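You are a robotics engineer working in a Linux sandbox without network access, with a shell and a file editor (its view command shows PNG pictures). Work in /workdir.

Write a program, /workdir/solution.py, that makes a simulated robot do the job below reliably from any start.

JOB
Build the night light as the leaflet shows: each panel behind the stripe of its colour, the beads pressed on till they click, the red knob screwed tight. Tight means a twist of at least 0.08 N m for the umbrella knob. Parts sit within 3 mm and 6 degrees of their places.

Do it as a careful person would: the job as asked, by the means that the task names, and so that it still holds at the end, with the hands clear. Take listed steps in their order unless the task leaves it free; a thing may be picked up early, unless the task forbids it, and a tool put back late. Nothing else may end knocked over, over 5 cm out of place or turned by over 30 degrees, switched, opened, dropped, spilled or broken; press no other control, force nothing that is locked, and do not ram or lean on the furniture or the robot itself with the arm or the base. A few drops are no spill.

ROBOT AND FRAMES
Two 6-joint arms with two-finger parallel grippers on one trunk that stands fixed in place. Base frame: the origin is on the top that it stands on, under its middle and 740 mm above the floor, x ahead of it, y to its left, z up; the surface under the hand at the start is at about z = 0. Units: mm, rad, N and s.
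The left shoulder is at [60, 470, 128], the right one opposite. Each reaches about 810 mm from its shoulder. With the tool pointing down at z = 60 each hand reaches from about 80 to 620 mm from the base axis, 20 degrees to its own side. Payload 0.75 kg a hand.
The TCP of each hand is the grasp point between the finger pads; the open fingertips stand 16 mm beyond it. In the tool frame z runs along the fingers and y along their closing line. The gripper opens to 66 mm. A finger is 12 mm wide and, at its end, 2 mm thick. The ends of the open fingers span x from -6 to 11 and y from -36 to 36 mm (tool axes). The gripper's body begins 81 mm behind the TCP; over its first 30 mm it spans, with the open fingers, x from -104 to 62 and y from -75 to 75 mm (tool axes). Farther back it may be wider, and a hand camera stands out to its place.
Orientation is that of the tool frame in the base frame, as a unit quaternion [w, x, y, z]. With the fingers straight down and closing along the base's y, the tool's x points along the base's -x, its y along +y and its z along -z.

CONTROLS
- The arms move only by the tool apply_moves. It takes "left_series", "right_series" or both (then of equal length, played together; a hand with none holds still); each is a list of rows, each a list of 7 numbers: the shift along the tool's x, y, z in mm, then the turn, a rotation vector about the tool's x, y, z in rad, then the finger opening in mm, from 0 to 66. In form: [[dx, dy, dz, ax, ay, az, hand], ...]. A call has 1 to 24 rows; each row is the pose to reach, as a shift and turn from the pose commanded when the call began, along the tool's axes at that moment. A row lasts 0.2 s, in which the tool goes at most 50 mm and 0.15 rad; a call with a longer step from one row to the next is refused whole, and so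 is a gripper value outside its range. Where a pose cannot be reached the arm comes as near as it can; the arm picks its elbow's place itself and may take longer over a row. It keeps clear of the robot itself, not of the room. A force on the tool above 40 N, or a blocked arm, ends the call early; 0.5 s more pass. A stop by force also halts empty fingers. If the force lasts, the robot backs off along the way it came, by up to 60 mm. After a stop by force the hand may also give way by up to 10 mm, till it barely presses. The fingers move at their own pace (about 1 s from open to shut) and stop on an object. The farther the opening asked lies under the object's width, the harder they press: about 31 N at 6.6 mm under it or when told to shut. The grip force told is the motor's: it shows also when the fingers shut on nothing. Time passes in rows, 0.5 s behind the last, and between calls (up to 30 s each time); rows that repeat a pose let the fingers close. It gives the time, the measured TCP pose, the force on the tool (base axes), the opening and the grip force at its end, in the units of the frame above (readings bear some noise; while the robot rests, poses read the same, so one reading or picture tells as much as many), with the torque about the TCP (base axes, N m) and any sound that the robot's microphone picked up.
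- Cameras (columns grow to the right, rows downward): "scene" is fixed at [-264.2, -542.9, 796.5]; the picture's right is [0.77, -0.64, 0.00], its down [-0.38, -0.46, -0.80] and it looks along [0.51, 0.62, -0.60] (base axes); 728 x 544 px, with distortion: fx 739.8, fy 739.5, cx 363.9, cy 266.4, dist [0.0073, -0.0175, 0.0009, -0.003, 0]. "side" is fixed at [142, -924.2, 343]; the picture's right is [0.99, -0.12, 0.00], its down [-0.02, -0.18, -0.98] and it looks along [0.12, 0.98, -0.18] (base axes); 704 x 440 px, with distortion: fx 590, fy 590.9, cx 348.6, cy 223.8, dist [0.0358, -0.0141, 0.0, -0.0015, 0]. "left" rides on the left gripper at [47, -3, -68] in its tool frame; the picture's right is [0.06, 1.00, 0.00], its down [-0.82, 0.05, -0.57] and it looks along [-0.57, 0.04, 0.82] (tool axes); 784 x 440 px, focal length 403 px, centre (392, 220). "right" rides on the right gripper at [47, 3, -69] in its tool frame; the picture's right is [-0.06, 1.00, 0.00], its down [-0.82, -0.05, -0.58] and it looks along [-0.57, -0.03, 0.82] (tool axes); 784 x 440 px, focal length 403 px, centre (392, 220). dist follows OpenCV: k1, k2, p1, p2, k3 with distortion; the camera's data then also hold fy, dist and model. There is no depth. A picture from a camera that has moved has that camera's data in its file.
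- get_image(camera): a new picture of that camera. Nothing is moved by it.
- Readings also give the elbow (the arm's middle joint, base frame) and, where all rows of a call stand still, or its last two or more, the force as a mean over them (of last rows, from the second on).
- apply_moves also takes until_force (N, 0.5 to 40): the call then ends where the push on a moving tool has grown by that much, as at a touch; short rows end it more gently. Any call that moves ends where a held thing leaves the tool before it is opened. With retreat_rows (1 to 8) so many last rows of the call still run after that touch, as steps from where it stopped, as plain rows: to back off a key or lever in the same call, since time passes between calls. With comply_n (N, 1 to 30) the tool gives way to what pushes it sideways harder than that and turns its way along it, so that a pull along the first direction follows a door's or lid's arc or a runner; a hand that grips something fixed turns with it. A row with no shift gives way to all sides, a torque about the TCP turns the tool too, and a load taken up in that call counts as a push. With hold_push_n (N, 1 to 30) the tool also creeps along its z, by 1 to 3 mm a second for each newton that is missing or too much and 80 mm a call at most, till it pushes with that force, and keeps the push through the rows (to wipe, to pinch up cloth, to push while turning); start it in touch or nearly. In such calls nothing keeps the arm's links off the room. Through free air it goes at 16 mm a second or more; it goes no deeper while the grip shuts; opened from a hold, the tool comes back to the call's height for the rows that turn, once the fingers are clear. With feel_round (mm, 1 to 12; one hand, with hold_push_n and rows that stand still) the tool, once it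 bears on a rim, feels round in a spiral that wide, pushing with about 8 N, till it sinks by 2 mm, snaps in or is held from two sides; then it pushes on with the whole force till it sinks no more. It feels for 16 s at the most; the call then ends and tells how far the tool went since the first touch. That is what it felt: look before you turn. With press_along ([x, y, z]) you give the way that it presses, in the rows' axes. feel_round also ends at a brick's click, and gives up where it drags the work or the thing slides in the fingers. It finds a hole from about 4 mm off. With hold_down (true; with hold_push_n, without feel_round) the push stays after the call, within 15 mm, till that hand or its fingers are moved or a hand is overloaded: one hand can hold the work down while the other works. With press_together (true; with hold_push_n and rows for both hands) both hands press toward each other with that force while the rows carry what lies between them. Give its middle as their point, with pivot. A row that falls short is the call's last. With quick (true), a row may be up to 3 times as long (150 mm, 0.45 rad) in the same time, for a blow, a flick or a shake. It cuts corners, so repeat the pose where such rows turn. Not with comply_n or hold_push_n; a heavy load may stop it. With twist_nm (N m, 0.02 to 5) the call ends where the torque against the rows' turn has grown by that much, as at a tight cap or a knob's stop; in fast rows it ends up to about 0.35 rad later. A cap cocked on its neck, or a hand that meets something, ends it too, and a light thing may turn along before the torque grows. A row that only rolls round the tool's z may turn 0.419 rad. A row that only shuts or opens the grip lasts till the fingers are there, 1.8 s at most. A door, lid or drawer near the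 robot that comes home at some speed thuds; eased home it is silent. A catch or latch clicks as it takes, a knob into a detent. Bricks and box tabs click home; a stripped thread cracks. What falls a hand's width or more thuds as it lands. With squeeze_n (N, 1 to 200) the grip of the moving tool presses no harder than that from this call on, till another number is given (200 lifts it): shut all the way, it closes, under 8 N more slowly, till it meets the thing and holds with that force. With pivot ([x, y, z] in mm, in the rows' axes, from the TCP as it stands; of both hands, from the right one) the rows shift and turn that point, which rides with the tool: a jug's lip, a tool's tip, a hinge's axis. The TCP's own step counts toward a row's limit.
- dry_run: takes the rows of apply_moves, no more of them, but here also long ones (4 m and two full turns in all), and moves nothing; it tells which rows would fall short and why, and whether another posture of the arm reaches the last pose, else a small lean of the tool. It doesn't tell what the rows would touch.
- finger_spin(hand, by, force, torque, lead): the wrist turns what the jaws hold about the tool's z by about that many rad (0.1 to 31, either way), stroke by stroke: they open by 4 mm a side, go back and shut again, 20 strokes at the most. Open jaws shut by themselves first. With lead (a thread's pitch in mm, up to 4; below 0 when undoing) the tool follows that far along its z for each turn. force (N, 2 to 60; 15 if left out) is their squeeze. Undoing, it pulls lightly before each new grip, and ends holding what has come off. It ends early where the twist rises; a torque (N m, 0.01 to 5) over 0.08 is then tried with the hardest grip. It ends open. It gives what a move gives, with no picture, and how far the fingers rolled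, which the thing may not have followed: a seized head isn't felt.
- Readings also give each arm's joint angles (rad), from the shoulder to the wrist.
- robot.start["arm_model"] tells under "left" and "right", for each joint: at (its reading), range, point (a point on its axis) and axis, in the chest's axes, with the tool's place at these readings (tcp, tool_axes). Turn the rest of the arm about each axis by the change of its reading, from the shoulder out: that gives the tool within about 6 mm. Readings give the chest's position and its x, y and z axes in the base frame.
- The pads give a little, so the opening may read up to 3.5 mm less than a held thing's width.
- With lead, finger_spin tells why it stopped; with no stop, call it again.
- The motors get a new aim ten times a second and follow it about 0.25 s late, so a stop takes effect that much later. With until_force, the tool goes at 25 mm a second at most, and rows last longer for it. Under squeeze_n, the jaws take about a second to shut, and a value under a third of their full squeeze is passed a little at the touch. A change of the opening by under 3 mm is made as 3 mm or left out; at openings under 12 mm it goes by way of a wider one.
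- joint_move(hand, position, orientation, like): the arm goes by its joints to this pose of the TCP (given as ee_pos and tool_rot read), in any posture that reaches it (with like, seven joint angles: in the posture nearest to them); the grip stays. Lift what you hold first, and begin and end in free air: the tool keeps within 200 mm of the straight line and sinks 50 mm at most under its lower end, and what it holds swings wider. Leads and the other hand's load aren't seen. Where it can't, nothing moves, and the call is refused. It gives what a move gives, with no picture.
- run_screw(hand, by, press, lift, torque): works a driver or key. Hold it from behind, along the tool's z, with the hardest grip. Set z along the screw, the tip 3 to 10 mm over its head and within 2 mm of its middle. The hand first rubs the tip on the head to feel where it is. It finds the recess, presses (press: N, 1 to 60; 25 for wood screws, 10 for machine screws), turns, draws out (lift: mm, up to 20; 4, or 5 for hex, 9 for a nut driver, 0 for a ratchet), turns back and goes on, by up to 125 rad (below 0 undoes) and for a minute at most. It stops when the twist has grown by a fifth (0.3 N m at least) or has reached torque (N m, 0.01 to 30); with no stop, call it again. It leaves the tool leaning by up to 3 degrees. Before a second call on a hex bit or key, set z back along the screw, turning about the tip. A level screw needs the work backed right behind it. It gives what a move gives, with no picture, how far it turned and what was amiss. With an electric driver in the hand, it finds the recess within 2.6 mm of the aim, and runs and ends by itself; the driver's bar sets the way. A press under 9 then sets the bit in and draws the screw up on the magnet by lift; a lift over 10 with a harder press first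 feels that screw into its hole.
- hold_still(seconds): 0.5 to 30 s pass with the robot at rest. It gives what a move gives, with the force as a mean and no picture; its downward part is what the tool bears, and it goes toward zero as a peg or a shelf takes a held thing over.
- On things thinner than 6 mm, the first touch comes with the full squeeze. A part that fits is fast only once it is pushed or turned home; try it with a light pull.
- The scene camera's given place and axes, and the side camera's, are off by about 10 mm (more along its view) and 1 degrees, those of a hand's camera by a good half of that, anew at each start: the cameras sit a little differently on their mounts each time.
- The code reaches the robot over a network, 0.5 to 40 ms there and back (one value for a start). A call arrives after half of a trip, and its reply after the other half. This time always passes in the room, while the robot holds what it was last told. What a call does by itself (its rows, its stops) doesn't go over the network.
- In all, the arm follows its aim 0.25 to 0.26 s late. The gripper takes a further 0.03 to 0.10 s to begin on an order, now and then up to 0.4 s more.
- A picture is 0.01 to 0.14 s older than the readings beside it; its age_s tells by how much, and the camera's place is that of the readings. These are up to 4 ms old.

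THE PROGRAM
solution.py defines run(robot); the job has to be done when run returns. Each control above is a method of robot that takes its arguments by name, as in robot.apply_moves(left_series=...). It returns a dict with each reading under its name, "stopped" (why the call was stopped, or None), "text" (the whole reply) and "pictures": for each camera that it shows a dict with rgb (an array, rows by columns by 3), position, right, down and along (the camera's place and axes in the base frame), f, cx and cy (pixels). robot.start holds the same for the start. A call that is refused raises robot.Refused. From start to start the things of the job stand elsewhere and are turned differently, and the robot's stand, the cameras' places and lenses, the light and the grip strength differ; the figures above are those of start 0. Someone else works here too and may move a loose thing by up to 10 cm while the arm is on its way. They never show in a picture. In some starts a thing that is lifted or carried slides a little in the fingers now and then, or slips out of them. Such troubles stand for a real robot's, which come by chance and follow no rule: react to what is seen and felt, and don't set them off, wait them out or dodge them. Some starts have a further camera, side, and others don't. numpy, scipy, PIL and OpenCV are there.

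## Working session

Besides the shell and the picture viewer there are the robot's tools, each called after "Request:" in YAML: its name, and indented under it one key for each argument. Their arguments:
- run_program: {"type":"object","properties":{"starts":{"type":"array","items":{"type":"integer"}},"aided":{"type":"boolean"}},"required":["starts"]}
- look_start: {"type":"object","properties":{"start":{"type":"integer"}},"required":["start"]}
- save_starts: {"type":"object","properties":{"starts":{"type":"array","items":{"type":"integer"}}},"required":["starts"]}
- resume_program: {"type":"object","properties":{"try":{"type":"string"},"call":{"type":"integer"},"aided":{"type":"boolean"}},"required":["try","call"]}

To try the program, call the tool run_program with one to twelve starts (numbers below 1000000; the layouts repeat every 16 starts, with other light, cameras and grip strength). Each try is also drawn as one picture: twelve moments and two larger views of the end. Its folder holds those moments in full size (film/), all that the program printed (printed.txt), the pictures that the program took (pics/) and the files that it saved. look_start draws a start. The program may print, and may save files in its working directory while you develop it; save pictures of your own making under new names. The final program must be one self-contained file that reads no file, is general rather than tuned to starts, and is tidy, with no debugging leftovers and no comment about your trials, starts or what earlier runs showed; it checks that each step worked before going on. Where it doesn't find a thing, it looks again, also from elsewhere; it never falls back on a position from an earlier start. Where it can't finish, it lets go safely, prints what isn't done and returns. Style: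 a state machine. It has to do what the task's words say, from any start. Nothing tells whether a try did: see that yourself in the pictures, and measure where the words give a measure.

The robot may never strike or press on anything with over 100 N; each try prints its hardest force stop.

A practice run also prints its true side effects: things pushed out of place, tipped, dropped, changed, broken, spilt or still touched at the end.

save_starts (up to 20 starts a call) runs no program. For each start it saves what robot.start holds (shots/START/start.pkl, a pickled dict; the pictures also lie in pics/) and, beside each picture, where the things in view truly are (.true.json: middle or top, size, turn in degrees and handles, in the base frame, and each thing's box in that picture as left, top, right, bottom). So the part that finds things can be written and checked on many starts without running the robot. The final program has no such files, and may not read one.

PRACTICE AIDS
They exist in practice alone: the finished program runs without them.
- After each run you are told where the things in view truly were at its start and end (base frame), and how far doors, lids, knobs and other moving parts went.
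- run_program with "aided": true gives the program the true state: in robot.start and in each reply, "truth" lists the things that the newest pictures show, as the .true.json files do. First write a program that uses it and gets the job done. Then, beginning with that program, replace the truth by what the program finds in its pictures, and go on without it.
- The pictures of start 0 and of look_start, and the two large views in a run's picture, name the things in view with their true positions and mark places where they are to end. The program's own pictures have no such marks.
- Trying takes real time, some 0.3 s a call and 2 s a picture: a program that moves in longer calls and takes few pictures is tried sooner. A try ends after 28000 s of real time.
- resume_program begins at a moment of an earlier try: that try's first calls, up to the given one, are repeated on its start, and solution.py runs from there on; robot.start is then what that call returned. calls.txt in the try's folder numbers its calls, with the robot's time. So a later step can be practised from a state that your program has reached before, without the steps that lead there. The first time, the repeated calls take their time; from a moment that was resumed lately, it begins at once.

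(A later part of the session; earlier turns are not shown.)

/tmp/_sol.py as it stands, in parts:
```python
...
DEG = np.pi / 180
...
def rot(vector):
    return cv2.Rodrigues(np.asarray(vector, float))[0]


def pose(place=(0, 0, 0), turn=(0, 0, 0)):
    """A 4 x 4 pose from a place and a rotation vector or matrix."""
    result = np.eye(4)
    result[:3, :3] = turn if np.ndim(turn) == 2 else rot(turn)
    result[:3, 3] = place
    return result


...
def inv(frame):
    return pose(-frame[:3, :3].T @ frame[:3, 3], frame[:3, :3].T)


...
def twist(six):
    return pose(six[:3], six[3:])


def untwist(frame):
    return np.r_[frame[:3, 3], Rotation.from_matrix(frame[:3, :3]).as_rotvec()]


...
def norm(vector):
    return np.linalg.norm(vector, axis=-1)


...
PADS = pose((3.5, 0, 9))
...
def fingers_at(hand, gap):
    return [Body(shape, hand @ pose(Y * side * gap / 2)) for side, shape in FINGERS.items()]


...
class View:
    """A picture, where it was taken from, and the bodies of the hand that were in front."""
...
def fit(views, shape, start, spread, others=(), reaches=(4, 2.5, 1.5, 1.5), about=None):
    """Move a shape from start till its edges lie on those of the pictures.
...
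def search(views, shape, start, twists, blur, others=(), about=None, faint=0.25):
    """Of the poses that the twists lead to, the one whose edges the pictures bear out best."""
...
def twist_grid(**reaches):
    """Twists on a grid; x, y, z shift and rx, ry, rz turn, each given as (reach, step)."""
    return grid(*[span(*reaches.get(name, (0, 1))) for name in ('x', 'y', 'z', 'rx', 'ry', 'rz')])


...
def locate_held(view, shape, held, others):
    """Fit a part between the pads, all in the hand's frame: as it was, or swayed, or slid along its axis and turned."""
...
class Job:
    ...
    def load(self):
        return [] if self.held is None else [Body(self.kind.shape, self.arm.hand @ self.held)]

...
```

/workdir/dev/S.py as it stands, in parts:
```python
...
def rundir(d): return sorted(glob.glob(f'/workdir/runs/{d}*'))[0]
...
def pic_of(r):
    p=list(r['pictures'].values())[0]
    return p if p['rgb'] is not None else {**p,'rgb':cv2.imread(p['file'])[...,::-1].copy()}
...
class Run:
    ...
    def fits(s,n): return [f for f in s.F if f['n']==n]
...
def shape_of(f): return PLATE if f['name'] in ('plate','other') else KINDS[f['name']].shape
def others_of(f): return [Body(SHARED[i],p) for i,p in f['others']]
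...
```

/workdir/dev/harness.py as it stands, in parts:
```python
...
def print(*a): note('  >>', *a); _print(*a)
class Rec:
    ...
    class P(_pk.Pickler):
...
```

```bash
cd /workdir && cat dev/harness.py dev/build.py dev/S.py dev/t35.py dev/t32.py dev/ed.py
```

```text
# ======================= development harness =======================
import pickle as _pk, os as _os, time as _tm, zlib as _zl, base64 as _b64, sys as _sys, traceback as _tb
np.set_printoptions(precision=2, suppress=True, linewidth=200)
_RESUME = None
_STOP = None
_LOG = []
def note(*a):
    line = ' '.join(str(x) for x in a); _LOG.append(line)
    with open('trace.txt', 'a') as f: f.write(line + '\n')
_print = print
def print(*a): note('  >>', *a); _print(*a)
class Rec:
    def __init__(s, robot):
        s._r = robot; s.start = robot.start; s.Refused = robot.Refused; s.n = 0
        s.f = open('rec.pkl', 'wb'); s._put(('start', {}, robot.start))
    def _put(s, item):
        _pk.dump(item, s.f); s.f.flush()
    def __getattr__(s, name):
        fn = getattr(s._r, name)
        def call(**kw):
            s.n += 1
            try: r = fn(**kw)
            except s.Refused as e:
                s._put((name, kw, ('refused', str(e)))); note('REFUSED', s.n, e); raise
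            if name == 'get_image': s._put((name, kw, {**r, 'pictures': {c: {**p, 'rgb': None} for c, p in r['pictures'].items()}}))
            else:
                s._put((name, kw, r)); p = prose(r)
                if r['stopped'] or p or name not in ('apply_moves', 'joint_move') or len(kw) > 1 and name == 'apply_moves': note('  !!', s.n, name, r['stopped'], p)
            return r
        return call
def prose(r): return ' | '.join(l for l in r['text'].splitlines() if not l.startswith(('left_', 'right_', 'chest', 'time_s', 'left joints', 'right joints')))
def six(t): return (np.r_[t[:3], t[3:] / DEG]).round(2)
def _name(shape):
    for k in (POST, *PANELS, LIGHT, ROOF, BEAD, KNOB):
        if k.shape is shape: return k.name
    return 'plate' if shape is PLATE else 'other'
_SHARED = [PLATE, JIG, TRUNK, ARM_FOOT] + [x for k in (POST, *PANELS, LIGHT, ROOF, BEAD, KNOB) for x in (k, k.shape, k.rack) if x is not None]
_CLASSES = {c.__name__: c for c in (Job, Arm, Bench, Part, Chain, Calibration, Friction, Body, Fit)}
def _dump(job, state, robot):
    import io
    class P(_pk.Pickler):
        def persistent_id(s, o):
            if o is robot: return ('robot',)
            if isinstance(o, View): return ('none',)
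            if isinstance(o, type) and o.__name__ in _CLASSES: return ('class', o.__name__)
            if isinstance(o, dict) and 'text' in o and 'stopped' in o and 'pictures' in o: return ('reply', {k: v for k, v in o.items() if k != 'pictures'})
            for i, x in enumerate(_SHARED):
                if o is x: return ('shared', i)
        def reducer_override(s, o):
            if type(o) in (Body, Fit): return type(o), tuple(o)
            return NotImplemented
    b = io.BytesIO(); P(b, 2).dump((job, state)); return b.getvalue()
def _load(data, robot):
    import io
    class U(_pk.Unpickler):
        def persistent_load(s, p): return {'robot': lambda: robot, 'none': lambda: None, 'class': lambda: _CLASSES[p[1]], 'reply': lambda: p[1], 'shared': lambda: _SHARED[p[1]]}[p[0]]()
    return U(io.BytesIO(data)).load()
_FITS = []
def _instrument(robot, job):
    global fit
    plain = fit; look = Arm.look; follow = Arm.follow
    def fit(views, shape, start, spread, others=(), *a, **k):
        f = plain(views, shape, start, spread, others, *a, **k)
        if getattr(views[-1], 'n', None) and job.bench and _sys._getframe(2).f_code.co_name != 'discover':
            v = views[-1]; about = v.hand @ PADS if _sys._getframe(1).f_code.co_name in ('locate_held', 'sway') else start
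            note(f'    fit#{v.n} {_sys._getframe(1).f_code.co_name} {_name(shape)} v{len(views)} s{f.share:.2f} n{f.count}', six(untwist(inv(about) @ f.pose @ inv(start) @ about)))
            _FITS.append(dict(n=v.n, name=_name(shape), start=start, pose=f.pose, camera=v.camera, hand=v.hand, gap=job.arm.gap, others=[(_SHARED.index(b.shape), b.pose) for b in others if any(b.shape is x for x in _SHARED)]))
        return f
    def look2(s):
        v = look(s); v.n = robot.n; return v
    def follow2(s, *paths, **k):
        r = follow(s, *paths, **k)
        if job.bench:
            goal = paths[-1][-1]; e = np.r_[s.hand[:3, 3] - goal[:3, 3], untwist(s.hand @ inv(goal))[3:]]
            f = _sys._getframe(1)
            while f.f_code.co_name == 'move': f = f.f_back
            who = f.f_code.co_name
            note(f'  move#{robot.n} {who}{k.get("push") or ""} x{sum(map(len, paths))} to', goal[:3, 3].round(1), 'err', six(e), 'F', s.force, 'gap', s.gap, *(('off', job.off_seat()) if job.held is not None and who not in ('take', 'get_clear') else ()))
        return r
    Arm.look = look2; Arm.follow = follow2
def run(robot):
    robot = Rec(robot); t0 = _tm.time()
    if _RESUME:
        job, name, robot.n = *_load(_b64.b64decode(_RESUME[0]), robot), _RESUME[1]; state = getattr(job, name); job.bench.__dict__.setdefault('vacant', [])
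        for k, v in Job.__dict__.get('_defaults', {}).items(): job.__dict__.setdefault(k, v)
    else: job = Job(robot); state = job.start
    _instrument(robot, job); _os.makedirs('states', exist_ok=True)
    try:
        while state:
            note(f'== {robot.n} t={job.arm.reply["time_s"]:.0f} real={_tm.time()-t0:.0f} {state.__name__}', *((job.kind.name, job.todo[0][1]) if job.todo else ()))
            open(f'states/{robot.n}_{state.__name__}.pkl', 'wb').write(_dump(job, state.__name__, robot))
            if _STOP and _STOP(job, state.__name__): break
            was = state.__name__
            state = job.step(state) if hasattr(job, 'step') else state()
            if was == 'start' and job.bench:
                note('plate', job.bench.plate[:3, 3], yaw_of(job.bench.plate) / DEG, [(p.kind.name, None if p.pose is None else p.pose[:2, 3].round().tolist()) for p in job.bench.parts])
    except Exception:
        note(_tb.format_exc()); print(_tb.format_exc()[-600:])
    _pk.dump(_FITS, open('fits.pkl', 'wb'))
    print('left', len(job.todo), 'calls', robot.n, 'sim', job.arm.reply['time_s'], 'real', round(_tm.time() - t0))
"""build.py            final build
build.py dev [stop=N] [resume=RUN:CALL] [files]"""
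import glob,sys,os,base64
def source(): return ''.join(open(f).read() for f in sorted(glob.glob('/workdir/src/*.py')))
if __name__=='__main__':
    s=source()
    for a in sys.argv[1:]:
        if a=='dev': s+=open('/workdir/dev/harness.py').read()
        elif a.startswith('stop='): s+=f'\n_STOP=lambda job,name: len(LEAFLET)-len(job.todo)>={a[5:]}\n'
        elif a.startswith('resume='):
            run,call=a[7:].split(':'); f=sorted(glob.glob(f'/workdir/runs/{run}*/states/{call}*.pkl' if '_' in call else f'/workdir/runs/{run}*/states/{call}_*.pkl'),key=os.path.getmtime)[0]; print(f)
            s+=f'\n_RESUME=({base64.b64encode(open(f,"rb").read())!r},{call.split("_")[0]})\n'
        else: s+='\n\n'+open(a).read()
    open('/workdir/solution.py','w').write(s)
    compile(s,'solution.py','exec'); print(len(s.splitlines()),'lines')
import sys; sys.path.insert(0,'/workdir/dev')
import build as _b
open('/tmp/_sol.py','w').write(_b.source())
exec(compile(_b.source(),'/tmp/_sol.py','exec'))
import pickle,glob,json,time
np.set_printoptions(precision=2,suppress=True,linewidth=200)
def qpose(r,side='left'):
    q=r[side+'_tool_rot']; return pose(r[side+'_ee_pos'],Rotation.from_quat([q[1],q[2],q[3],q[0]]).as_matrix())
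def overlay(view,bodies,scale=2,crop=None,gamma=.8,others=()):
    im=(255*(np.clip(view.image,0,255)/255.)**gamma).astype('u1')
    x0=y0=0
    if crop is not None:
        x0,y0,x1,y1=[int(v) for v in crop]; p=600; im=cv2.copyMakeBorder(im,p,p,p,p,cv2.BORDER_CONSTANT)[max(y0+p,0):y1+p,max(x0+p,0):x1+p]
    im=cv2.resize(im,None,fx=scale,fy=scale,interpolation=cv2.INTER_CUBIC)
    for sh,fr,*o in bodies:
        e=visible_edges(view,sh,fr,o[0] if o else others)
        if not len(e.points): continue
        tc=inv(view.camera)@fr; px=view.pixels(carry(tc,e.points)); t,hit=match_edges(view,e,tc,1.5); good=hit&(norm(t-px)<.8)
        for u,g in zip(px,good):
            c=((u-[x0,y0]+.5)*scale-.5); cv2.circle(im,(int(c[0]*16),int(c[1]*16)),16 if scale>2 else 12,(0,255,0) if g else (255,0,255),-1,cv2.LINE_AA,4)
    return im
def crop_at(view,p,half=60):
    u=view.project(np.asarray(p,float)); return (int(u[0])-half,int(u[1])-half,int(u[0])+half,int(u[1])+half)
def sheet(ims,cols,out='/workdir/v/a.png'):
    h=max(i.shape[0] for i in ims); w=max(i.shape[1] for i in ims)
    ims=[cv2.copyMakeBorder(i,0,h-i.shape[0],0,w-i.shape[1],cv2.BORDER_CONSTANT) for i in ims]
    while len(ims)%cols: ims.append(ims[0]*0)
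    cv2.imwrite(out,np.vstack([np.hstack(ims[i:i+cols]) for i in range(0,len(ims),cols)])[...,::-1])
def unshave(d,gap=66):
    v=View(dict(rgb=d['rgb'],f=403.4,cx=392,cy=220,position=[0,0,0],right=X,down=Y,along=Z),d['camera'],d['hand'],fingers_at(d['hand'],d.get('gap',gap)))
    v.image=d['rgb'].astype('f4'); return v
PAL=dict(dark=(40,40,40),wood=(200,150,90),yellow=(255,255,0),green=(0,200,0),teal=(0,255,255),blue=(0,0,255),pink=(255,100,220),red=(255,0,0),white=(255,255,255))
def maskpic(v):
    m=colour_masks(v); im=np.full(v.image.shape,120,'u1')
    for k in PAL: im[m[k]>.5]=PAL[k]
    return im
def rundir(d): return sorted(glob.glob(f'/workdir/runs/{d}*'))[0]
def load_rec(d):
    d=rundir(d); f=open(f'{d}/rec.pkl','rb'); R=[]
    while True:
        try: R.append(pickle.load(f))
        except EOFError: break
    G=[r for n,k,r in R if n=='get_image' and not isinstance(r,tuple)]
    F=sorted([x for x in glob.glob(d+'/pics/*.png') if '/000_' not in x],key=lambda x:int(x.split('/')[-1].split('_')[0]))
    if G and any(p['rgb'] is None for p in G[0]['pictures'].values()):
        for r,x in zip(G,F[-len(G):]):
            for p in r['pictures'].values(): p['file']=x
    return R
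def pic_of(r):
    p=list(r['pictures'].values())[0]
    return p if p['rgb'] is not None else {**p,'rgb':cv2.imread(p['file'])[...,::-1].copy()}
KINDS={k.name:k for k in (POST,*PANELS,LIGHT,ROOF,BEAD,KNOB)}
SHARED=[PLATE, JIG, TRUNK, ARM_FOOT] + [x for k in (POST, *PANELS, LIGHT, ROOF, BEAD, KNOB) for x in (k, k.shape, k.rack) if x is not None]
class Run:
    def __init__(s,d):
        s.R=load_rec(d); s.F=pickle.load(open(rundir(d)+'/fits.pkl','rb')); s.n0=int(open(rundir(d)+'/trace.txt').readline().split()[1])
    def fits(s,n): return [f for f in s.F if f['n']==n]
    def view(s,n):
        F=s.fits(n); p=pic_of(s.R[n-s.n0][2])
        if not F: return View(p)
        f=F[-1]; return View(p,f['camera'],f['hand'],fingers_at(f['hand'],f['gap']))
def shape_of(f): return PLATE if f['name'] in ('plate','other') else KINDS[f['name']].shape
def others_of(f): return [Body(SHARED[i],p) for i,p in f['others']]
def prose(r): return ' | '.join(l for l in r['text'].splitlines() if not l.startswith(('left_', 'right_', 'chest', 'time_s','left joints','right joints')))
class ReplayEnd(BaseException): pass
class Replay:
    class Refused(Exception): pass
    def __init__(s,d,stop=None): s.R=load_rec(d); s.start=s.R[0][2]; s.n=0; s.stop=stop
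    def __getattr__(s,name):
        def call(**kw):
            s.n+=1
            if s.n>=len(s.R) or (s.stop and s.n>s.stop): raise ReplayEnd('end')
            n,k,r=s.R[s.n]
            if n!=name: raise ReplayEnd(f'diverged at {s.n}: {n} vs {name}')
            if isinstance(r,tuple): raise s.Refused(r[1])
            if n=='get_image': r={**r,'pictures':{c:pic_of(r) for c in r['pictures']}}
            return r
        return call
from scipy.spatial import cKDTree
def parfit(make,p,groups,free=None,iters=4):
    """groups: list of [views,pose,spread,others]; fits shape params and poses"""
    p=dict(p); free=free or list(p)
    for it in range(iters):
        sh=make(**p); alts=[make(**{**p,k:p[k]+.05}) for k in free]; n=len(free); H=np.eye(n)*1.; g=np.zeros(n); tot=[]
        for G in groups:
            f=fit(G[0],sh,G[1],G[2],G[3],reaches=(4,2.5,2) if it<2 else (2,1.5)); G[1]=f.pose; A=[];r=[]
            for v in G[0]:
                e=visible_edges(v,sh,f.pose,G[3])
                if not len(e.points): continue
                tc=inv(v.camera)@f.pose; tg,hit=match_edges(v,e,tc,4 if it<2 else 2); P,N,tg=e.points[hit],e.normals[hit],tg[hit]
                if not len(P): continue
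                err,Jp=misfit(v,tc,P,N,tg); D=sh.edges[cKDTree(sh.edges[:,:3]).query(P)[1],3:6]; cols=[]
                for a in alts:
                    key=lambda P,D:np.c_[P,3*np.abs(D)]
                    d=a.edges[cKDTree(key(a.edges[:,:3],a.edges[:,3:6])).query(key(P,D))[1],:3]-P; d-=D*(d*D).sum(1)[:,None]; d[norm(d)>.2]=0
                    cols.append((Jp[:,:3]*d).sum(1)/.05)
                A.append(np.c_[np.array(cols).T,Jp]); r.append(err)
            A=np.vstack(A); r=np.concatenate(r); w=1/(1+(r/(1.5 if it<2 else .7))**2)**2; M=A.T@(A*w[:,None]); b=A.T@(w*r); Pi=np.linalg.inv(M[n:,n:]+np.diag(1/np.maximum(G[2],1e-6)**2))
            H+=M[:n,:n]-M[:n,n:]@Pi@M[n:,:n]; g+=b[:n]-M[:n,n:]@Pi@b[n:]; tot.append(round(f.share,2))
        x=np.linalg.solve(H,g)
        for k,d in zip(free,x): p[k]+=d
    sd=np.sqrt(np.diag(np.linalg.inv(H))); print({k:f'{p[k]:.2f}+-{s:.2f}' for k,s in zip(free,sd)},tot); return p
def truth(st):
    T={}
    for f in glob.glob(f'/workdir/shots/{st%16}/pics/*.true.json'):
        for t in json.load(open(f))['things']: T[(t['name'],tuple(t['centre']))]=t
    return list(T.values())
def load_state(run,name,robot=None):
    """the job as it was at a state of a run"""
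    G=globals(); 
    if '_load' not in G:
        src=open('/workdir/dev/harness.py').read(); exec(src[src.index('_SHARED ='):src.index('_FITS = []')].replace('_pk.','pickle.'),G)
    f=sorted(glob.glob(rundir(run)+f'/states/{name}*.pkl'),key=__import__('os').path.getmtime)[0]
    return _load(open(f,'rb').read(),robot)[0]
# synthetic slides: start the tracker from where the part would have been before
from S import *
import collections
def six(t): return (np.r_[t[:3], t[3:] / DEG]).round(1)
rng=np.random.default_rng(1); res=collections.defaultdict(list)
for run in sys.argv[1:]:
    r=Run(run); T=open(rundir(run)+'/trace.txt').read().splitlines()
    states=[(int(l.split()[1]),l.split()[4]) for l in T if l.startswith('==')]
    for i,(n,s) in enumerate(states[:-1]):
        if s not in('bring','line_up'): continue
        m=states[i+1][0]; F=[f for f in r.fits(m) if np.allclose(f['hand'],np.eye(4))]
        if not F: continue
        f=F[0]; v=View(pic_of(r.R[m][2]),f['camera'],f['hand'],fingers_at(f['hand'],f['gap'])); sh=shape_of(f); o=others_of(f)
        g=locate_held(v,sh,f['start'],o); true=g.pose; k=f['name'].split()[-1]
        axes=pose(PADS[:3,3],rot(Y*np.arctan2(-true[0,2],-true[2,2])))
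        for j in range(3):
            d=rng.uniform(.5,7); a=rng.uniform(0,9 if k=='panel' else 3)*(1 if k=='panel' else rng.choice([-1,1]))*DEG
            h=axes@inv(twist(np.r_[0,0,d,0,a,0]))@inv(axes)@true
            e=locate_held(v,sh,h,o); err=e.pose[:3,3]-true[:3,3]; rr=untwist(inv(true)@e.pose)[3:]/DEG
            ok=norm((true[:3,:3].T@err)[:2])<(1.5 if k=='panel' else .7) and norm(err)<1.8 and norm(rr[:2])<3
            res[k].append(ok)
            if not ok: print(run,m,k,f'd{d:.1f} a{a/DEG:.1f} true {g.share:.2f} got {e.share:.2f}',(true[:3,:3].T@err).round(1),rr.round(1))
print({k:f'{sum(v)}/{len(v)}' for k,v in res.items()})
# offline: in-hand tracking on recorded pictures
from S import *
import S
plain=fit; LOG=[]
def fit(*a,**k):
    f=plain(*a,**k); LOG.append(f); return f
S.fit=fit
def six(t): return (np.r_[t[:3], t[3:] / DEG]).round(1)
for run in sys.argv[1:]:
    r=Run(run); T=open(rundir(run)+'/trace.txt').read().splitlines()
    states=[(int(l.split()[1]),l.split()[4]) for l in T if l.startswith('==')]
    held=None; print('#####',run); line=''
    for i,(n,s) in enumerate(states[:-1]):
        if s=='take': held=None
        for m in range(n+1,states[i+1][0]+1):
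            F=[f for f in r.fits(m) if np.allclose(f['hand'],np.eye(4))]
            if not F: continue
            f=F[0]; v=View(pic_of(r.R[m][2]),f['camera'],f['hand'],fingers_at(f['hand'],f['gap']))
            if held is None: print(line); held=first=f['start']; line=f'{f["name"]} {m}:'
            LOG.clear(); t=time.time(); g=locate_held(v,shape_of(f),held,others_of(f)); k=[x is g for x in LOG].index(True)
            line+=f' {g.share*100:.0f}' + ('' if k==0 else f'<{m} {s} k{k} was {LOG[0].share:.2f} {six(untwist(inv(PADS)@g.pose@inv(held)@PADS))}>')
            held=g.pose
    print(line)
import glob
def sub(f,a,b):
    f=glob.glob(f'/workdir/src/{f}*')[0]; s=open(f).read(); assert s.count(a)==1,(f,a,s.count(a)); open(f,'w').write(s.replace(a,b))
def between(f,a,b,new):
    f=glob.glob(f'/workdir/src/{f}*')[0]; s=open(f).read(); i=s.index(a); j=s.index(b,i+1) if b else len(s); open(f,'w').write(s[:i]+new+s[j:])
```

```bash
cd /workdir/dev && export OMP_NUM_THREADS=1 OPENBLAS_NUM_THREADS=1 && (time python3 t35.py 023_start45 023_start48 > /tmp/a.txt) 2>&1 | grep real & cd /workdir/dev && export OMP_NUM_THREADS=1 OPENBLAS_NUM_THREADS=1 && python3 t35.py 023_start49 023_start50 > /tmp/b.txt; wait; cat /tmp/a.txt /tmp/b.txt
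```

```text
real	0m42.146s
023_start45 187 panel d0.7 a6.1 true 1.00 got 0.94 [ 3.1 -0.1 -1. ] [-0.  -2.4 -0. ]
023_start45 187 panel d6.5 a7.4 true 1.00 got 0.91 [ 0.4 -0.  -3.4] [ 0.   0.6 -0. ]
023_start45 187 panel d6.3 a5.9 true 1.00 got 0.94 [ 2.5 -0.1  2.1] [-0.1 -1.9  0. ]
023_start45 190 panel d2.1 a6.9 true 1.00 got 0.88 [ 3.  -0.1 -1. ] [-0.  -2.2  0. ]
023_start45 249 panel d5.2 a5.9 true 0.99 got 0.92 [-3.3  0.1  1.7] [0.1 2.2 0.1]
023_start45 283 panel d6.0 a6.5 true 0.99 got 0.93 [-0.1  0.  -2.5] [-0.  -0.5 -0. ]
023_start45 451 bead d4.6 a1.1 true 0.93 got 0.87 [ 0.4 -0.3  0.1] [-2.6 -3.2 -0.2]
023_start48 200 panel d4.7 a8.5 true 0.97 got 0.96 [ 1.7  0.1 -0.8] [ 0.1 -0.8 -0. ]
023_start48 262 panel d4.7 a5.3 true 0.99 got 0.88 [-2.6 -0.1  0.4] [-0.1  1.5  0. ]
{'light': '12/12', 'post': '48/48', 'panel': '40/48', 'roof': '12/12', 'bead': '47/48', 'knob': '15/15'}
023_start50 198 panel d3.3 a5.2 true 0.99 got 0.89 [ 1.2 -0.1  4.9] [ 0.4 -1.7 -0.4]
023_start50 198 panel d6.8 a4.1 true 0.99 got 0.90 [ 1.2 -0.1  4.9] [ 0.4 -1.7 -0.4]
023_start50 263 panel d2.3 a5.2 true 0.91 got 0.91 [ 1.6  0.3 -0.8] [ 0.1 -0.8 -0.2]
023_start50 300 panel d5.7 a7.5 true 0.93 got 0.79 [ 0.5  0.1 -4.5] [-0.3  0.6 -0. ]
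023_start50 435 bead d1.2 a-1.4 true 0.88 got 0.72 [ 0.4 -0.6 -0.4] [-2.  -1.3  0. ]
023_start50 435 bead d3.1 a0.9 true 0.88 got 0.77 [ 0.4 -0.6 -0.7] [-1.7 -1.2  0. ]
023_start50 438 bead d6.8 a1.9 true 0.80 got 0.80 [ 0.4 -0.7 -0.7] [-2.  -1.3  0. ]
{'light': '12/12', 'post': '51/51', 'panel': '44/48', 'roof': '12/12', 'bead': '45/48', 'knob': '12/12'}
```

```bash
cd /workdir/dev && cat > t36.py <<'EOF'
# synthetic slides: record every option
from S import *
rng=np.random.default_rng(2); out=[]
def options(view, shape, held, others):
    res=[fit([view], shape, held, [0.05, 0.3, 0.05, 0.008, 0.001, 0.008], others, (2.5, 1.5), PADS),
         fit([view], shape, held, [.05, 1, .15, 0.03, .05 / 30, 0.03], others, (12, 8, 4, 2.5, 1.5), PADS)]
    axes = pose(PADS[:3, 3], rot(Y * np.arctan2(-held[0, 2], -held[2, 2])))
    for slide, turn in ((4, 0.06), (14, 0.4)):
        start = search([view], shape, held, twist_grid(z=(slide, 0.4), ry=(turn, 0.01)), 1.5, others, axes, 0.12)
        res.append(fit([view], shape, start, [0.3, 1, 0.5, 0.03, 0.02, 0.03], others, (6, 4, 2.5, 1.5), axes))
    best=max(res[2:],key=lambda f:f.share).pose
    start = search([view], shape, best, twist_grid(z=(6, 0.4), ry=(.08, 0.01)), 1.5, others, axes, 0.12)
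    res.append(fit([view], shape, start, [0.3, 1, 0.5, 0.03, 0.02, 0.03], others, (6, 4, 2.5, 1.5), axes))
    return [(f.share,f.count,untwist(inv(axes) @ f.pose @ inv(held) @ axes),f.pose) for f in res]
for run in sys.argv[2:]:
    r=Run(run); T=open(rundir(run)+'/trace.txt').read().splitlines()
    states=[(int(l.split()[1]),l.split()[4]) for l in T if l.startswith('==')]
    for i,(n,s) in enumerate(states[:-1]):
        if s not in('bring','line_up','insert'): continue
        ms=[m for m in range(n+1,states[i+1][0]+1) if any(np.allclose(f['hand'],np.eye(4)) for f in r.fits(m))]
        for m in ms[-1:]:
            F=[f for f in r.fits(m) if np.allclose(f['hand'],np.eye(4))]
            f=F[0]; v=View(pic_of(r.R[m][2]),f['camera'],f['hand'],fingers_at(f['hand'],f['gap'])); sh=shape_of(f); o=others_of(f)
            true=locate_held(v,sh,f['start'],o).pose; k=f['name'].split()[-1]
            axes=pose(PADS[:3,3],rot(Y*np.arctan2(-true[0,2],-true[2,2])))
            for j in range(4 if k in('panel','bead') else 2):
                d=rng.uniform(.5,7); a=rng.uniform(0,9 if k=='panel' else 3)*(1 if k=='panel' else rng.choice([-1,1]))*DEG
                h=axes@inv(twist(np.r_[0,0,d,0,a,0]))@inv(axes)@true if j else f['start']
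                out.append(dict(run=run,m=m,k=k,s=s,d=d*(j>0),a=a*(j>0),true=true,opts=options(v,sh,h,o)))
pickle.dump(out,open(sys.argv[1],'wb'))
EOF
export OMP_NUM_THREADS=1 OPENBLAS_NUM_THREADS=1; (python3 t36.py /tmp/o1.pkl 023_start45 023_start48 023_start47 & python3 t36.py /tmp/o2.pkl 023_start49 023_start50; wait); ls -la /tmp/o?.pkl
```

```text
-rw-r--r-- 1 agent agent 626777 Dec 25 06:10 /tmp/o1.pkl
-rw-r--r-- 1 agent agent 401965 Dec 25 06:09 /tmp/o2.pkl
```

```bash
cd /workdir/dev && cat > t37.py <<'EOF'
from S import *
import collections
O=pickle.load(open('/tmp/o1.pkl','rb'))+pickle.load(open('/tmp/o2.pkl','rb'))
def ok(c,P):
    true=c['true']; err=P[:3,3]-true[:3,3]; rr=untwist(inv(true)@P)[3:]/DEG
    return norm((true[:3,:3].T@err)[:2])<(1.5 if c['k']=='panel' else .7) and norm(err)<1.8 and norm(rr[:2])<3
def score(pick,v=False):
    res=collections.defaultdict(list)
    for c in O:
        i=pick(c); g=ok(c,c['opts'][i][3]); res[c['k'],c['d']>0].append(g)
        if v and not g: print(c['run'],c['m'],c['k'],c['s'],f"d{c['d']:.1f} a{c['a']/DEG:.1f} pick{i}",' | '.join(f"{o[0]:.2f} n{o[1]} {o[2][2]:.1f} {o[2][4]/DEG:.1f} {'ok' if ok(c,o[3]) else '--'}" for o in c['opts']))
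    print({k:f'{sum(v)}/{len(v)}' for k,v in sorted(res.items()) if not all(v)})
def mk(c0,cd,ca,n=5,thr=2):
    def pick(c):
        o=c['opts']
        if max(o[0][0],o[1][0])>=thr: o=o[:2]
        return int(np.argmax([x[0]-(0,.04,c0,c0,c0)[i]-(i>1)*(cd*norm(x[2][:3])+ca*abs(x[2][4])) for i,x in enumerate(o[:n])]))
    return pick
score(lambda c:max(range(5),key=lambda i:ok(c,c['opts'][i][3])))
for a in [(.08,.01,.5,4,.85),(.08,.01,.5,4),(.08,.01,.5),(.06,.005,.2),(.05,.003,.1),(.04,.002,.1),(.08,.002,.1),(.08,.002,.1,4),(.06,.002,.1,5,.95)]: print(a,end=' '); score(mk(*a))
score(mk(.05,.003,.1),True)
EOF
python3 t37.py
```

```text
{('bead', True): '178/180', ('panel', True): '152/180'}
(0.08, 0.01, 0.5, 4, 0.85) {('bead', True): '177/180', ('panel', True): '139/180'}
(0.08, 0.01, 0.5, 4) {('bead', True): '177/180', ('panel', True): '139/180'}
(0.08, 0.01, 0.5) {('bead', True): '173/180', ('panel', True): '141/180'}
(0.06, 0.005, 0.2) {('bead', False): '59/60', ('bead', True): '173/180', ('panel', True): '143/180'}
(0.05, 0.003, 0.1) {('bead', False): '59/60', ('bead', True): '173/180', ('panel', False): '59/60', ('panel', True): '142/180'}
(0.04, 0.002, 0.1) {('bead', False): '59/60', ('bead', True): '173/180', ('panel', False): '59/60', ('panel', True): '143/180'}
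(0.08, 0.002, 0.1) {('bead', False): '59/60', ('bead', True): '173/180', ('panel', True): '142/180'}
(0.08, 0.002, 0.1, 4) {('bead', True): '177/180', ('panel', True): '141/180'}
(0.06, 0.002, 0.1, 5, 0.95) {('bead', False): '59/60', ('bead', True): '173/180', ('panel', True): '143/180'}
023_start45 200 panel insert d0.8 a3.5 pick4 0.81 n64 0.0 0.0 -- | 0.91 n64 0.1 0.0 -- | 0.92 n62 2.3 0.2 -- | 0.92 n62 2.3 0.2 -- | 0.94 n63 1.9 0.9 --
023_start45 200 panel insert d2.9 a4.7 pick2 0.56 n64 0.0 0.0 -- | 0.66 n64 0.2 0.1 -- | 0.94 n64 3.2 3.4 -- | 0.94 n64 3.2 3.4 -- | 0.92 n62 4.7 1.3 --
023_start45 231 panel insert d0.8 a8.8 pick2 0.69 n62 -0.0 -0.0 -- | 0.65 n43 -0.0 -0.0 -- | 0.87 n62 3.9 3.6 -- | 0.82 n60 6.4 -0.3 -- | 0.80 n60 6.6 -0.3 --
023_start45 231 panel insert d4.5 a0.8 pick4 0.56 n66 -0.0 -0.0 -- | 0.36 n66 0.0 -0.0 -- | 0.89 n63 3.8 0.6 ok | 0.89 n63 3.8 0.6 ok | 0.90 n62 6.4 -3.3 --
023_start45 231 panel insert d2.2 a5.6 pick3 0.50 n64 0.0 0.0 -- | 0.50 n64 0.1 0.0 -- | 0.87 n63 4.0 1.9 -- | 0.90 n62 4.3 1.4 -- | 0.82 n60 7.4 -3.2 --
023_start45 262 panel insert d0.5 a8.2 pick2 0.48 n62 0.0 0.0 -- | 0.48 n62 0.1 0.0 -- | 0.94 n62 4.0 2.1 -- | 0.92 n66 -1.1 9.0 ok | 0.94 n62 4.3 1.7 --
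023_start45 262 panel insert d4.9 a1.8 pick4 0.41 n66 -0.0 -0.0 -- | 0.42 n66 -0.1 -0.0 -- | 0.94 n66 3.3 2.9 ok | 0.94 n66 3.3 2.9 ok | 0.94 n66 3.1 3.2 --
023_start45 262 panel insert d2.2 a4.2 pick4 0.53 n64 -0.0 -0.0 -- | 0.78 n64 0.7 0.2 -- | 0.94 n64 2.8 2.1 -- | 0.94 n64 2.8 2.1 -- | 0.97 n64 2.8 2.1 --
023_start45 280 panel bring d6.8 a8.5 pick4 0.49 n114 0.0 0.0 -- | 0.46 n114 0.0 0.0 -- | 0.75 n158 0.8 3.4 -- | 0.96 n160 10.5 9.2 -- | 0.99 n160 8.0 7.7 --
023_start45 293 panel insert d6.7 a6.4 pick3 0.50 n42 0.0 0.0 -- | 0.52 n42 0.0 0.0 -- | 0.66 n64 4.0 1.4 -- | 0.84 n62 9.3 3.1 -- | 0.82 n60 12.8 -1.7 --
023_start45 293 panel insert d5.3 a8.8 pick3 0.56 n41 0.0 0.0 -- | 0.54 n41 -0.0 -0.0 -- | 0.61 n62 3.9 1.6 -- | 0.84 n62 8.2 5.2 -- | 0.82 n60 11.7 0.5 --
023_start48 210 panel insert d6.2 a3.9 pick4 0.50 n66 0.0 0.0 -- | 0.72 n46 0.0 0.0 -- | 0.86 n66 3.8 2.0 -- | 0.39 n76 -7.4 19.7 -- | 0.95 n65 6.7 1.7 --
023_start48 210 panel insert d4.6 a2.3 pick4 0.58 n66 0.0 0.0 -- | 0.59 n66 0.1 0.0 -- | 0.94 n65 3.6 2.1 ok | 0.41 n74 -10.3 19.3 -- | 0.98 n65 4.9 0.3 --
023_start48 210 panel insert d2.3 a4.3 pick3 0.55 n66 0.0 0.0 -- | 0.62 n66 0.2 0.0 -- | 0.94 n64 4.0 0.2 -- | 0.95 n64 4.3 -0.4 -- | 0.95 n64 4.7 -0.9 --
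023_start48 244 panel insert d0.8 a5.8 pick2 0.57 n65 -0.0 -0.0 -- | 0.44 n45 0.2 0.0 -- | 0.86 n64 3.6 1.8 -- | 0.81 n67 -0.3 7.3 -- | 0.86 n64 3.6 1.8 --
023_start48 244 panel insert d0.7 a0.8 pick2 0.51 n67 0.0 -0.0 ok | 0.55 n67 0.4 0.1 ok | 0.80 n66 -0.3 2.1 -- | 0.80 n66 -0.3 2.1 -- | 0.74 n46 -0.5 2.8 --
023_start48 302 panel bring d6.3 a8.1 pick2 0.32 n117 0.0 -0.0 -- | 0.33 n122 0.3 -0.0 -- | 0.75 n143 -0.8 3.9 -- | 0.66 n128 -4.4 22.2 -- | 0.62 n160 -4.4 9.0 --
023_start48 318 panel insert d3.6 a5.1 pick2 0.42 n66 0.0 0.0 -- | 0.65 n46 0.2 0.0 -- | 0.80 n65 4.0 3.4 -- | 0.80 n65 4.0 3.4 -- | 0.78 n65 4.0 3.3 --
023_start47 214 panel insert d4.3 a1.2 pick2 0.41 n44 -0.0 -0.0 -- | 0.42 n43 0.0 0.0 -- | 0.93 n43 2.0 3.5 -- | 0.93 n43 2.0 3.5 -- | 0.91 n43 1.2 1.2 --
023_start47 214 panel insert d5.0 a6.0 pick4 0.33 n45 0.0 0.0 -- | 0.62 n45 -0.3 -0.1 -- | 0.91 n43 4.0 2.9 -- | 0.88 n43 2.5 8.8 -- | 0.91 n43 2.0 5.7 --
023_start47 214 panel insert d1.6 a1.8 pick2 0.40 n43 -0.0 -0.0 -- | 0.86 n43 -0.3 -0.1 -- | 0.91 n43 0.4 -1.2 -- | 0.91 n43 0.4 -1.2 -- | 0.91 n43 -1.6 1.7 --
023_start47 248 panel insert d5.6 a0.7 pick4 0.34 n44 -0.0 -0.0 -- | 0.50 n44 -0.0 -0.0 -- | 0.64 n22 4.0 3.4 -- | 0.68 n22 4.4 2.9 -- | 0.81 n42 4.4 2.4 --
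023_start47 248 panel insert d6.6 a4.9 pick2 0.33 n45 0.0 0.0 -- | 0.58 n45 -0.1 -0.0 -- | 0.93 n43 4.5 4.7 -- | 0.73 n22 6.0 6.3 ok | 0.68 n22 4.9 7.5 --
023_start47 285 panel insert d1.1 a6.1 pick4 0.47 n49 0.0 0.0 -- | 0.56 n43 0.2 0.0 -- | 0.96 n47 2.4 3.4 -- | 0.61 n87 -7.2 15.2 -- | 0.96 n47 2.0 3.9 --
023_start47 285 panel insert d6.7 a6.6 pick4 0.31 n51 -0.0 -0.0 -- | 0.59 n46 -0.1 -0.0 -- | 0.89 n44 4.6 5.4 -- | 0.48 n44 -0.0 15.1 -- | 0.90 n48 4.9 8.2 --
023_start47 316 panel insert d2.3 a6.9 pick2 0.39 n51 -0.0 -0.0 -- | 0.61 n51 0.1 0.0 -- | 0.94 n52 4.2 4.1 -- | 0.89 n57 3.2 5.7 -- | 0.94 n52 4.2 4.1 --
023_start47 316 panel insert d2.8 a7.4 pick4 0.45 n51 0.0 0.0 -- | 0.51 n51 0.0 0.0 -- | 0.86 n50 4.0 2.2 -- | 0.91 n56 3.6 6.4 -- | 0.91 n56 3.6 6.4 --
023_start47 472 bead bring d6.8 a-2.9 pick4 0.15 n61 -0.0 0.0 -- | 0.11 n65 0.0 -0.0 -- | 0.25 n63 1.2 -2.3 -- | 0.42 n62 7.0 17.4 -- | 0.43 n61 7.3 13.8 --
023_start49 259 panel insert d0.0 a0.0 pick4 0.68 n44 0.0 0.0 ok | 0.91 n44 -0.5 -0.1 ok | 0.91 n44 1.2 -2.5 -- | 0.91 n44 1.2 -2.5 -- | 0.93 n44 1.6 -3.0 --
023_start49 259 panel insert d4.1 a7.1 pick4 0.19 n47 0.0 0.0 -- | 0.42 n48 0.2 0.0 -- | 0.76 n46 4.1 4.0 -- | 0.84 n49 4.0 7.6 ok | 0.91 n44 5.7 5.5 --
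023_start49 259 panel insert d3.1 a8.8 pick4 0.15 n46 0.0 0.0 -- | 0.30 n46 0.1 0.0 -- | 0.63 n46 3.5 -0.7 -- | 0.84 n49 3.2 9.1 ok | 0.91 n44 5.1 6.7 --
023_start49 292 panel insert d1.1 a4.2 pick4 0.52 n54 0.0 0.0 -- | 0.64 n47 0.5 0.1 -- | 0.91 n54 0.8 3.3 ok | 0.91 n54 0.8 3.3 ok | 0.94 n54 1.2 2.8 --
023_start49 323 panel insert d6.4 a6.6 pick4 0.07 n46 0.0 -0.0 -- | 0.22 n55 0.1 0.0 -- | 0.69 n54 4.3 2.9 -- | 0.65 n23 6.8 6.9 ok | 0.80 n55 4.8 6.0 --
023_start50 208 panel insert d4.7 a0.8 pick4 0.11 n45 0.0 0.0 -- | 0.43 n44 0.1 0.0 -- | 0.95 n44 3.6 -1.3 -- | 0.95 n44 3.6 -1.3 -- | 0.95 n44 3.2 -0.8 --
023_start50 208 panel insert d1.8 a7.5 pick4 0.29 n45 -0.0 -0.0 -- | 0.52 n44 -0.2 -0.1 -- | 0.91 n43 2.0 3.5 -- | 0.93 n44 0.8 5.1 -- | 0.95 n44 0.4 5.7 --
023_start50 208 panel insert d2.9 a2.3 pick4 0.60 n45 -0.0 -0.0 -- | 0.48 n44 0.0 0.0 -- | 0.93 n44 2.0 -0.1 -- | 0.93 n44 2.0 -0.1 -- | 0.95 n44 1.6 0.5 --
023_start50 227 panel bring d5.9 a7.4 pick3 0.38 n103 0.0 0.0 -- | 0.34 n109 0.0 0.1 -- | 0.69 n107 -2.5 1.5 -- | 0.88 n139 10.3 8.1 -- | 0.88 n139 10.4 8.1 --
023_start50 242 panel insert d3.3 a6.4 pick3 0.16 n45 -0.0 -0.0 -- | 0.33 n45 -0.1 -0.0 -- | 0.72 n43 4.1 3.3 -- | 0.88 n42 4.4 5.2 -- | 0.83 n42 6.0 3.3 --
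023_start50 273 panel insert d1.6 a8.3 pick4 0.20 n44 0.0 0.0 -- | 0.42 n43 0.1 0.0 -- | 0.90 n41 4.1 3.9 -- | 0.90 n42 2.4 6.3 -- | 0.90 n42 2.4 6.3 --
023_start50 273 panel insert d3.1 a4.7 pick2 0.20 n44 0.0 0.0 -- | 0.36 n44 0.0 0.0 -- | 0.90 n42 3.2 3.5 -- | 0.90 n42 3.2 3.5 -- | 0.90 n42 3.2 3.5 --
023_start50 435 bead bring d1.9 a-0.3 pick4 0.33 n40 0.0 0.0 -- | 0.45 n40 0.2 -0.0 ok | 0.72 n40 2.3 -2.5 -- | 0.72 n40 2.3 -2.5 -- | 0.90 n39 3.1 -2.4 --
023_start50 435 bead bring d6.3 a0.3 pick4 0.24 n45 0.0 -0.0 -- | 0.17 n46 0.0 -0.0 -- | 0.47 n40 4.3 -3.6 -- | 0.77 n39 7.1 -0.8 ok | 0.87 n39 7.6 -1.6 --
023_start50 438 bead line_up d0.0 a0.0 pick4 0.80 n40 0.0 0.0 ok | 0.80 n40 0.0 0.0 ok | 0.82 n40 0.7 -2.4 -- | 0.82 n40 0.7 -2.4 -- | 0.90 n39 1.5 -2.1 --
023_start50 438 bead line_up d6.5 a-2.0 pick4 0.38 n55 0.0 0.0 -- | 0.18 n57 -0.0 0.0 -- | 0.40 n40 4.5 -5.3 -- | 0.72 n40 6.5 -2.8 ok | 0.85 n40 7.2 -4.3 --
023_start50 438 bead line_up d5.4 a-0.8 pick4 0.28 n50 0.0 0.0 -- | 0.30 n50 0.1 0.0 -- | 0.53 n40 4.4 -4.1 -- | 0.72 n40 5.9 -1.8 ok | 0.90 n39 6.8 -3.0 --
023_start50 438 bead line_up d4.9 a1.0 pick3 0.16 n43 -0.0 -0.0 -- | 0.09 n45 0.0 -0.0 -- | 0.68 n40 4.4 -2.1 -- | 0.79 n39 5.8 -0.5 -- | 0.79 n39 6.6 -1.1 --
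023_start50 444 bead insert d6.1 a2.0 pick4 0.26 n43 -0.0 -0.0 -- | 0.29 n45 -0.0 -0.0 -- | 0.42 n40 4.3 -1.7 -- | 0.78 n40 6.7 0.3 ok | 0.90 n31 7.3 0.1 --
{('bead', False): '59/60', ('bead', True): '173/180', ('panel', False): '59/60', ('panel', True): '142/180'}
```

```bash
cd /workdir/dev && cat >> t37.py <<'EOF'
print('-----')
O=[c for c in O if c['s']!='insert']
def ok(c,P):
    true=c['true']; err=P[:3,3]-true[:3,3]; rr=untwist(inv(true)@P)[3:]/DEG
    return norm((true[:3,:3].T@err)[:2])<(2 if c['k']=='panel' else .7) and norm(err)<(3 if c['k']=='panel' else 1.8) and norm(rr[:2])<3
for a in [(.08,.01,.5,4,.85),(.08,.01,.5,4),(.08,.01,.5),(.06,.005,.2),(.05,.003,.1),(.04,.002,.1),(.08,.002,.1),(.08,.002,.1,4),(.06,.002,.1,5,.95)]: print(a,end=' '); score(mk(*a))
score(mk(.08,.002,.1,4),True)
EOF
python3 t37.py | sed -n '/-----/,$p'
```

```text
-----
(0.08, 0.01, 0.5, 4, 0.85) {('bead', True): '117/120', ('panel', True): '116/120'}
(0.08, 0.01, 0.5, 4) {('bead', True): '117/120', ('panel', True): '116/120'}
(0.08, 0.01, 0.5) {('bead', True): '114/120', ('panel', True): '118/120'}
(0.06, 0.005, 0.2) {('bead', False): '39/40', ('bead', True): '114/120', ('panel', True): '118/120'}
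(0.05, 0.003, 0.1) {('bead', False): '39/40', ('bead', True): '114/120', ('panel', True): '118/120'}
(0.04, 0.002, 0.1) {('bead', False): '39/40', ('bead', True): '114/120', ('panel', True): '118/120'}
(0.08, 0.002, 0.1) {('bead', False): '39/40', ('bead', True): '114/120', ('panel', True): '118/120'}
(0.08, 0.002, 0.1, 4) {('bead', True): '117/120', ('panel', True): '116/120'}
(0.06, 0.002, 0.1, 5, 0.95) {('bead', False): '39/40', ('bead', True): '114/120', ('panel', True): '118/120'}
023_start45 280 panel bring d6.8 a8.5 pick3 0.49 n114 0.0 0.0 -- | 0.46 n114 0.0 0.0 -- | 0.75 n158 0.8 3.4 -- | 0.96 n160 10.5 9.2 -- | 0.99 n160 8.0 7.7 ok
023_start45 283 panel line_up d5.0 a8.0 pick3 0.47 n117 0.0 -0.0 -- | 0.42 n117 0.1 -0.0 -- | 0.70 n160 0.0 3.3 -- | 0.93 n160 8.0 8.7 -- | 0.99 n160 4.8 8.1 ok
023_start48 302 panel bring d6.3 a8.1 pick2 0.32 n117 0.0 -0.0 -- | 0.33 n122 0.3 -0.0 -- | 0.75 n143 -0.8 3.9 -- | 0.66 n128 -4.4 22.2 -- | 0.62 n160 -4.4 9.0 --
023_start47 472 bead bring d6.8 a-2.9 pick3 0.15 n61 -0.0 0.0 -- | 0.11 n65 0.0 -0.0 -- | 0.25 n63 1.2 -2.3 -- | 0.42 n62 7.0 17.4 -- | 0.43 n61 7.3 13.8 --
023_start50 227 panel bring d5.9 a7.4 pick3 0.38 n103 0.0 0.0 -- | 0.34 n109 0.0 0.1 -- | 0.69 n107 -2.5 1.5 -- | 0.88 n139 10.3 8.1 -- | 0.88 n139 10.4 8.1 --
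023_start50 435 bead bring d1.9 a-0.3 pick2 0.33 n40 0.0 0.0 -- | 0.45 n40 0.2 -0.0 ok | 0.72 n40 2.3 -2.5 -- | 0.72 n40 2.3 -2.5 -- | 0.90 n39 3.1 -2.4 --
023_start50 438 bead line_up d4.9 a1.0 pick3 0.16 n43 -0.0 -0.0 -- | 0.09 n45 0.0 -0.0 -- | 0.68 n40 4.4 -2.1 -- | 0.79 n39 5.8 -0.5 -- | 0.79 n39 6.6 -1.1 --
{('bead', True): '117/120', ('panel', True): '116/120'}
```

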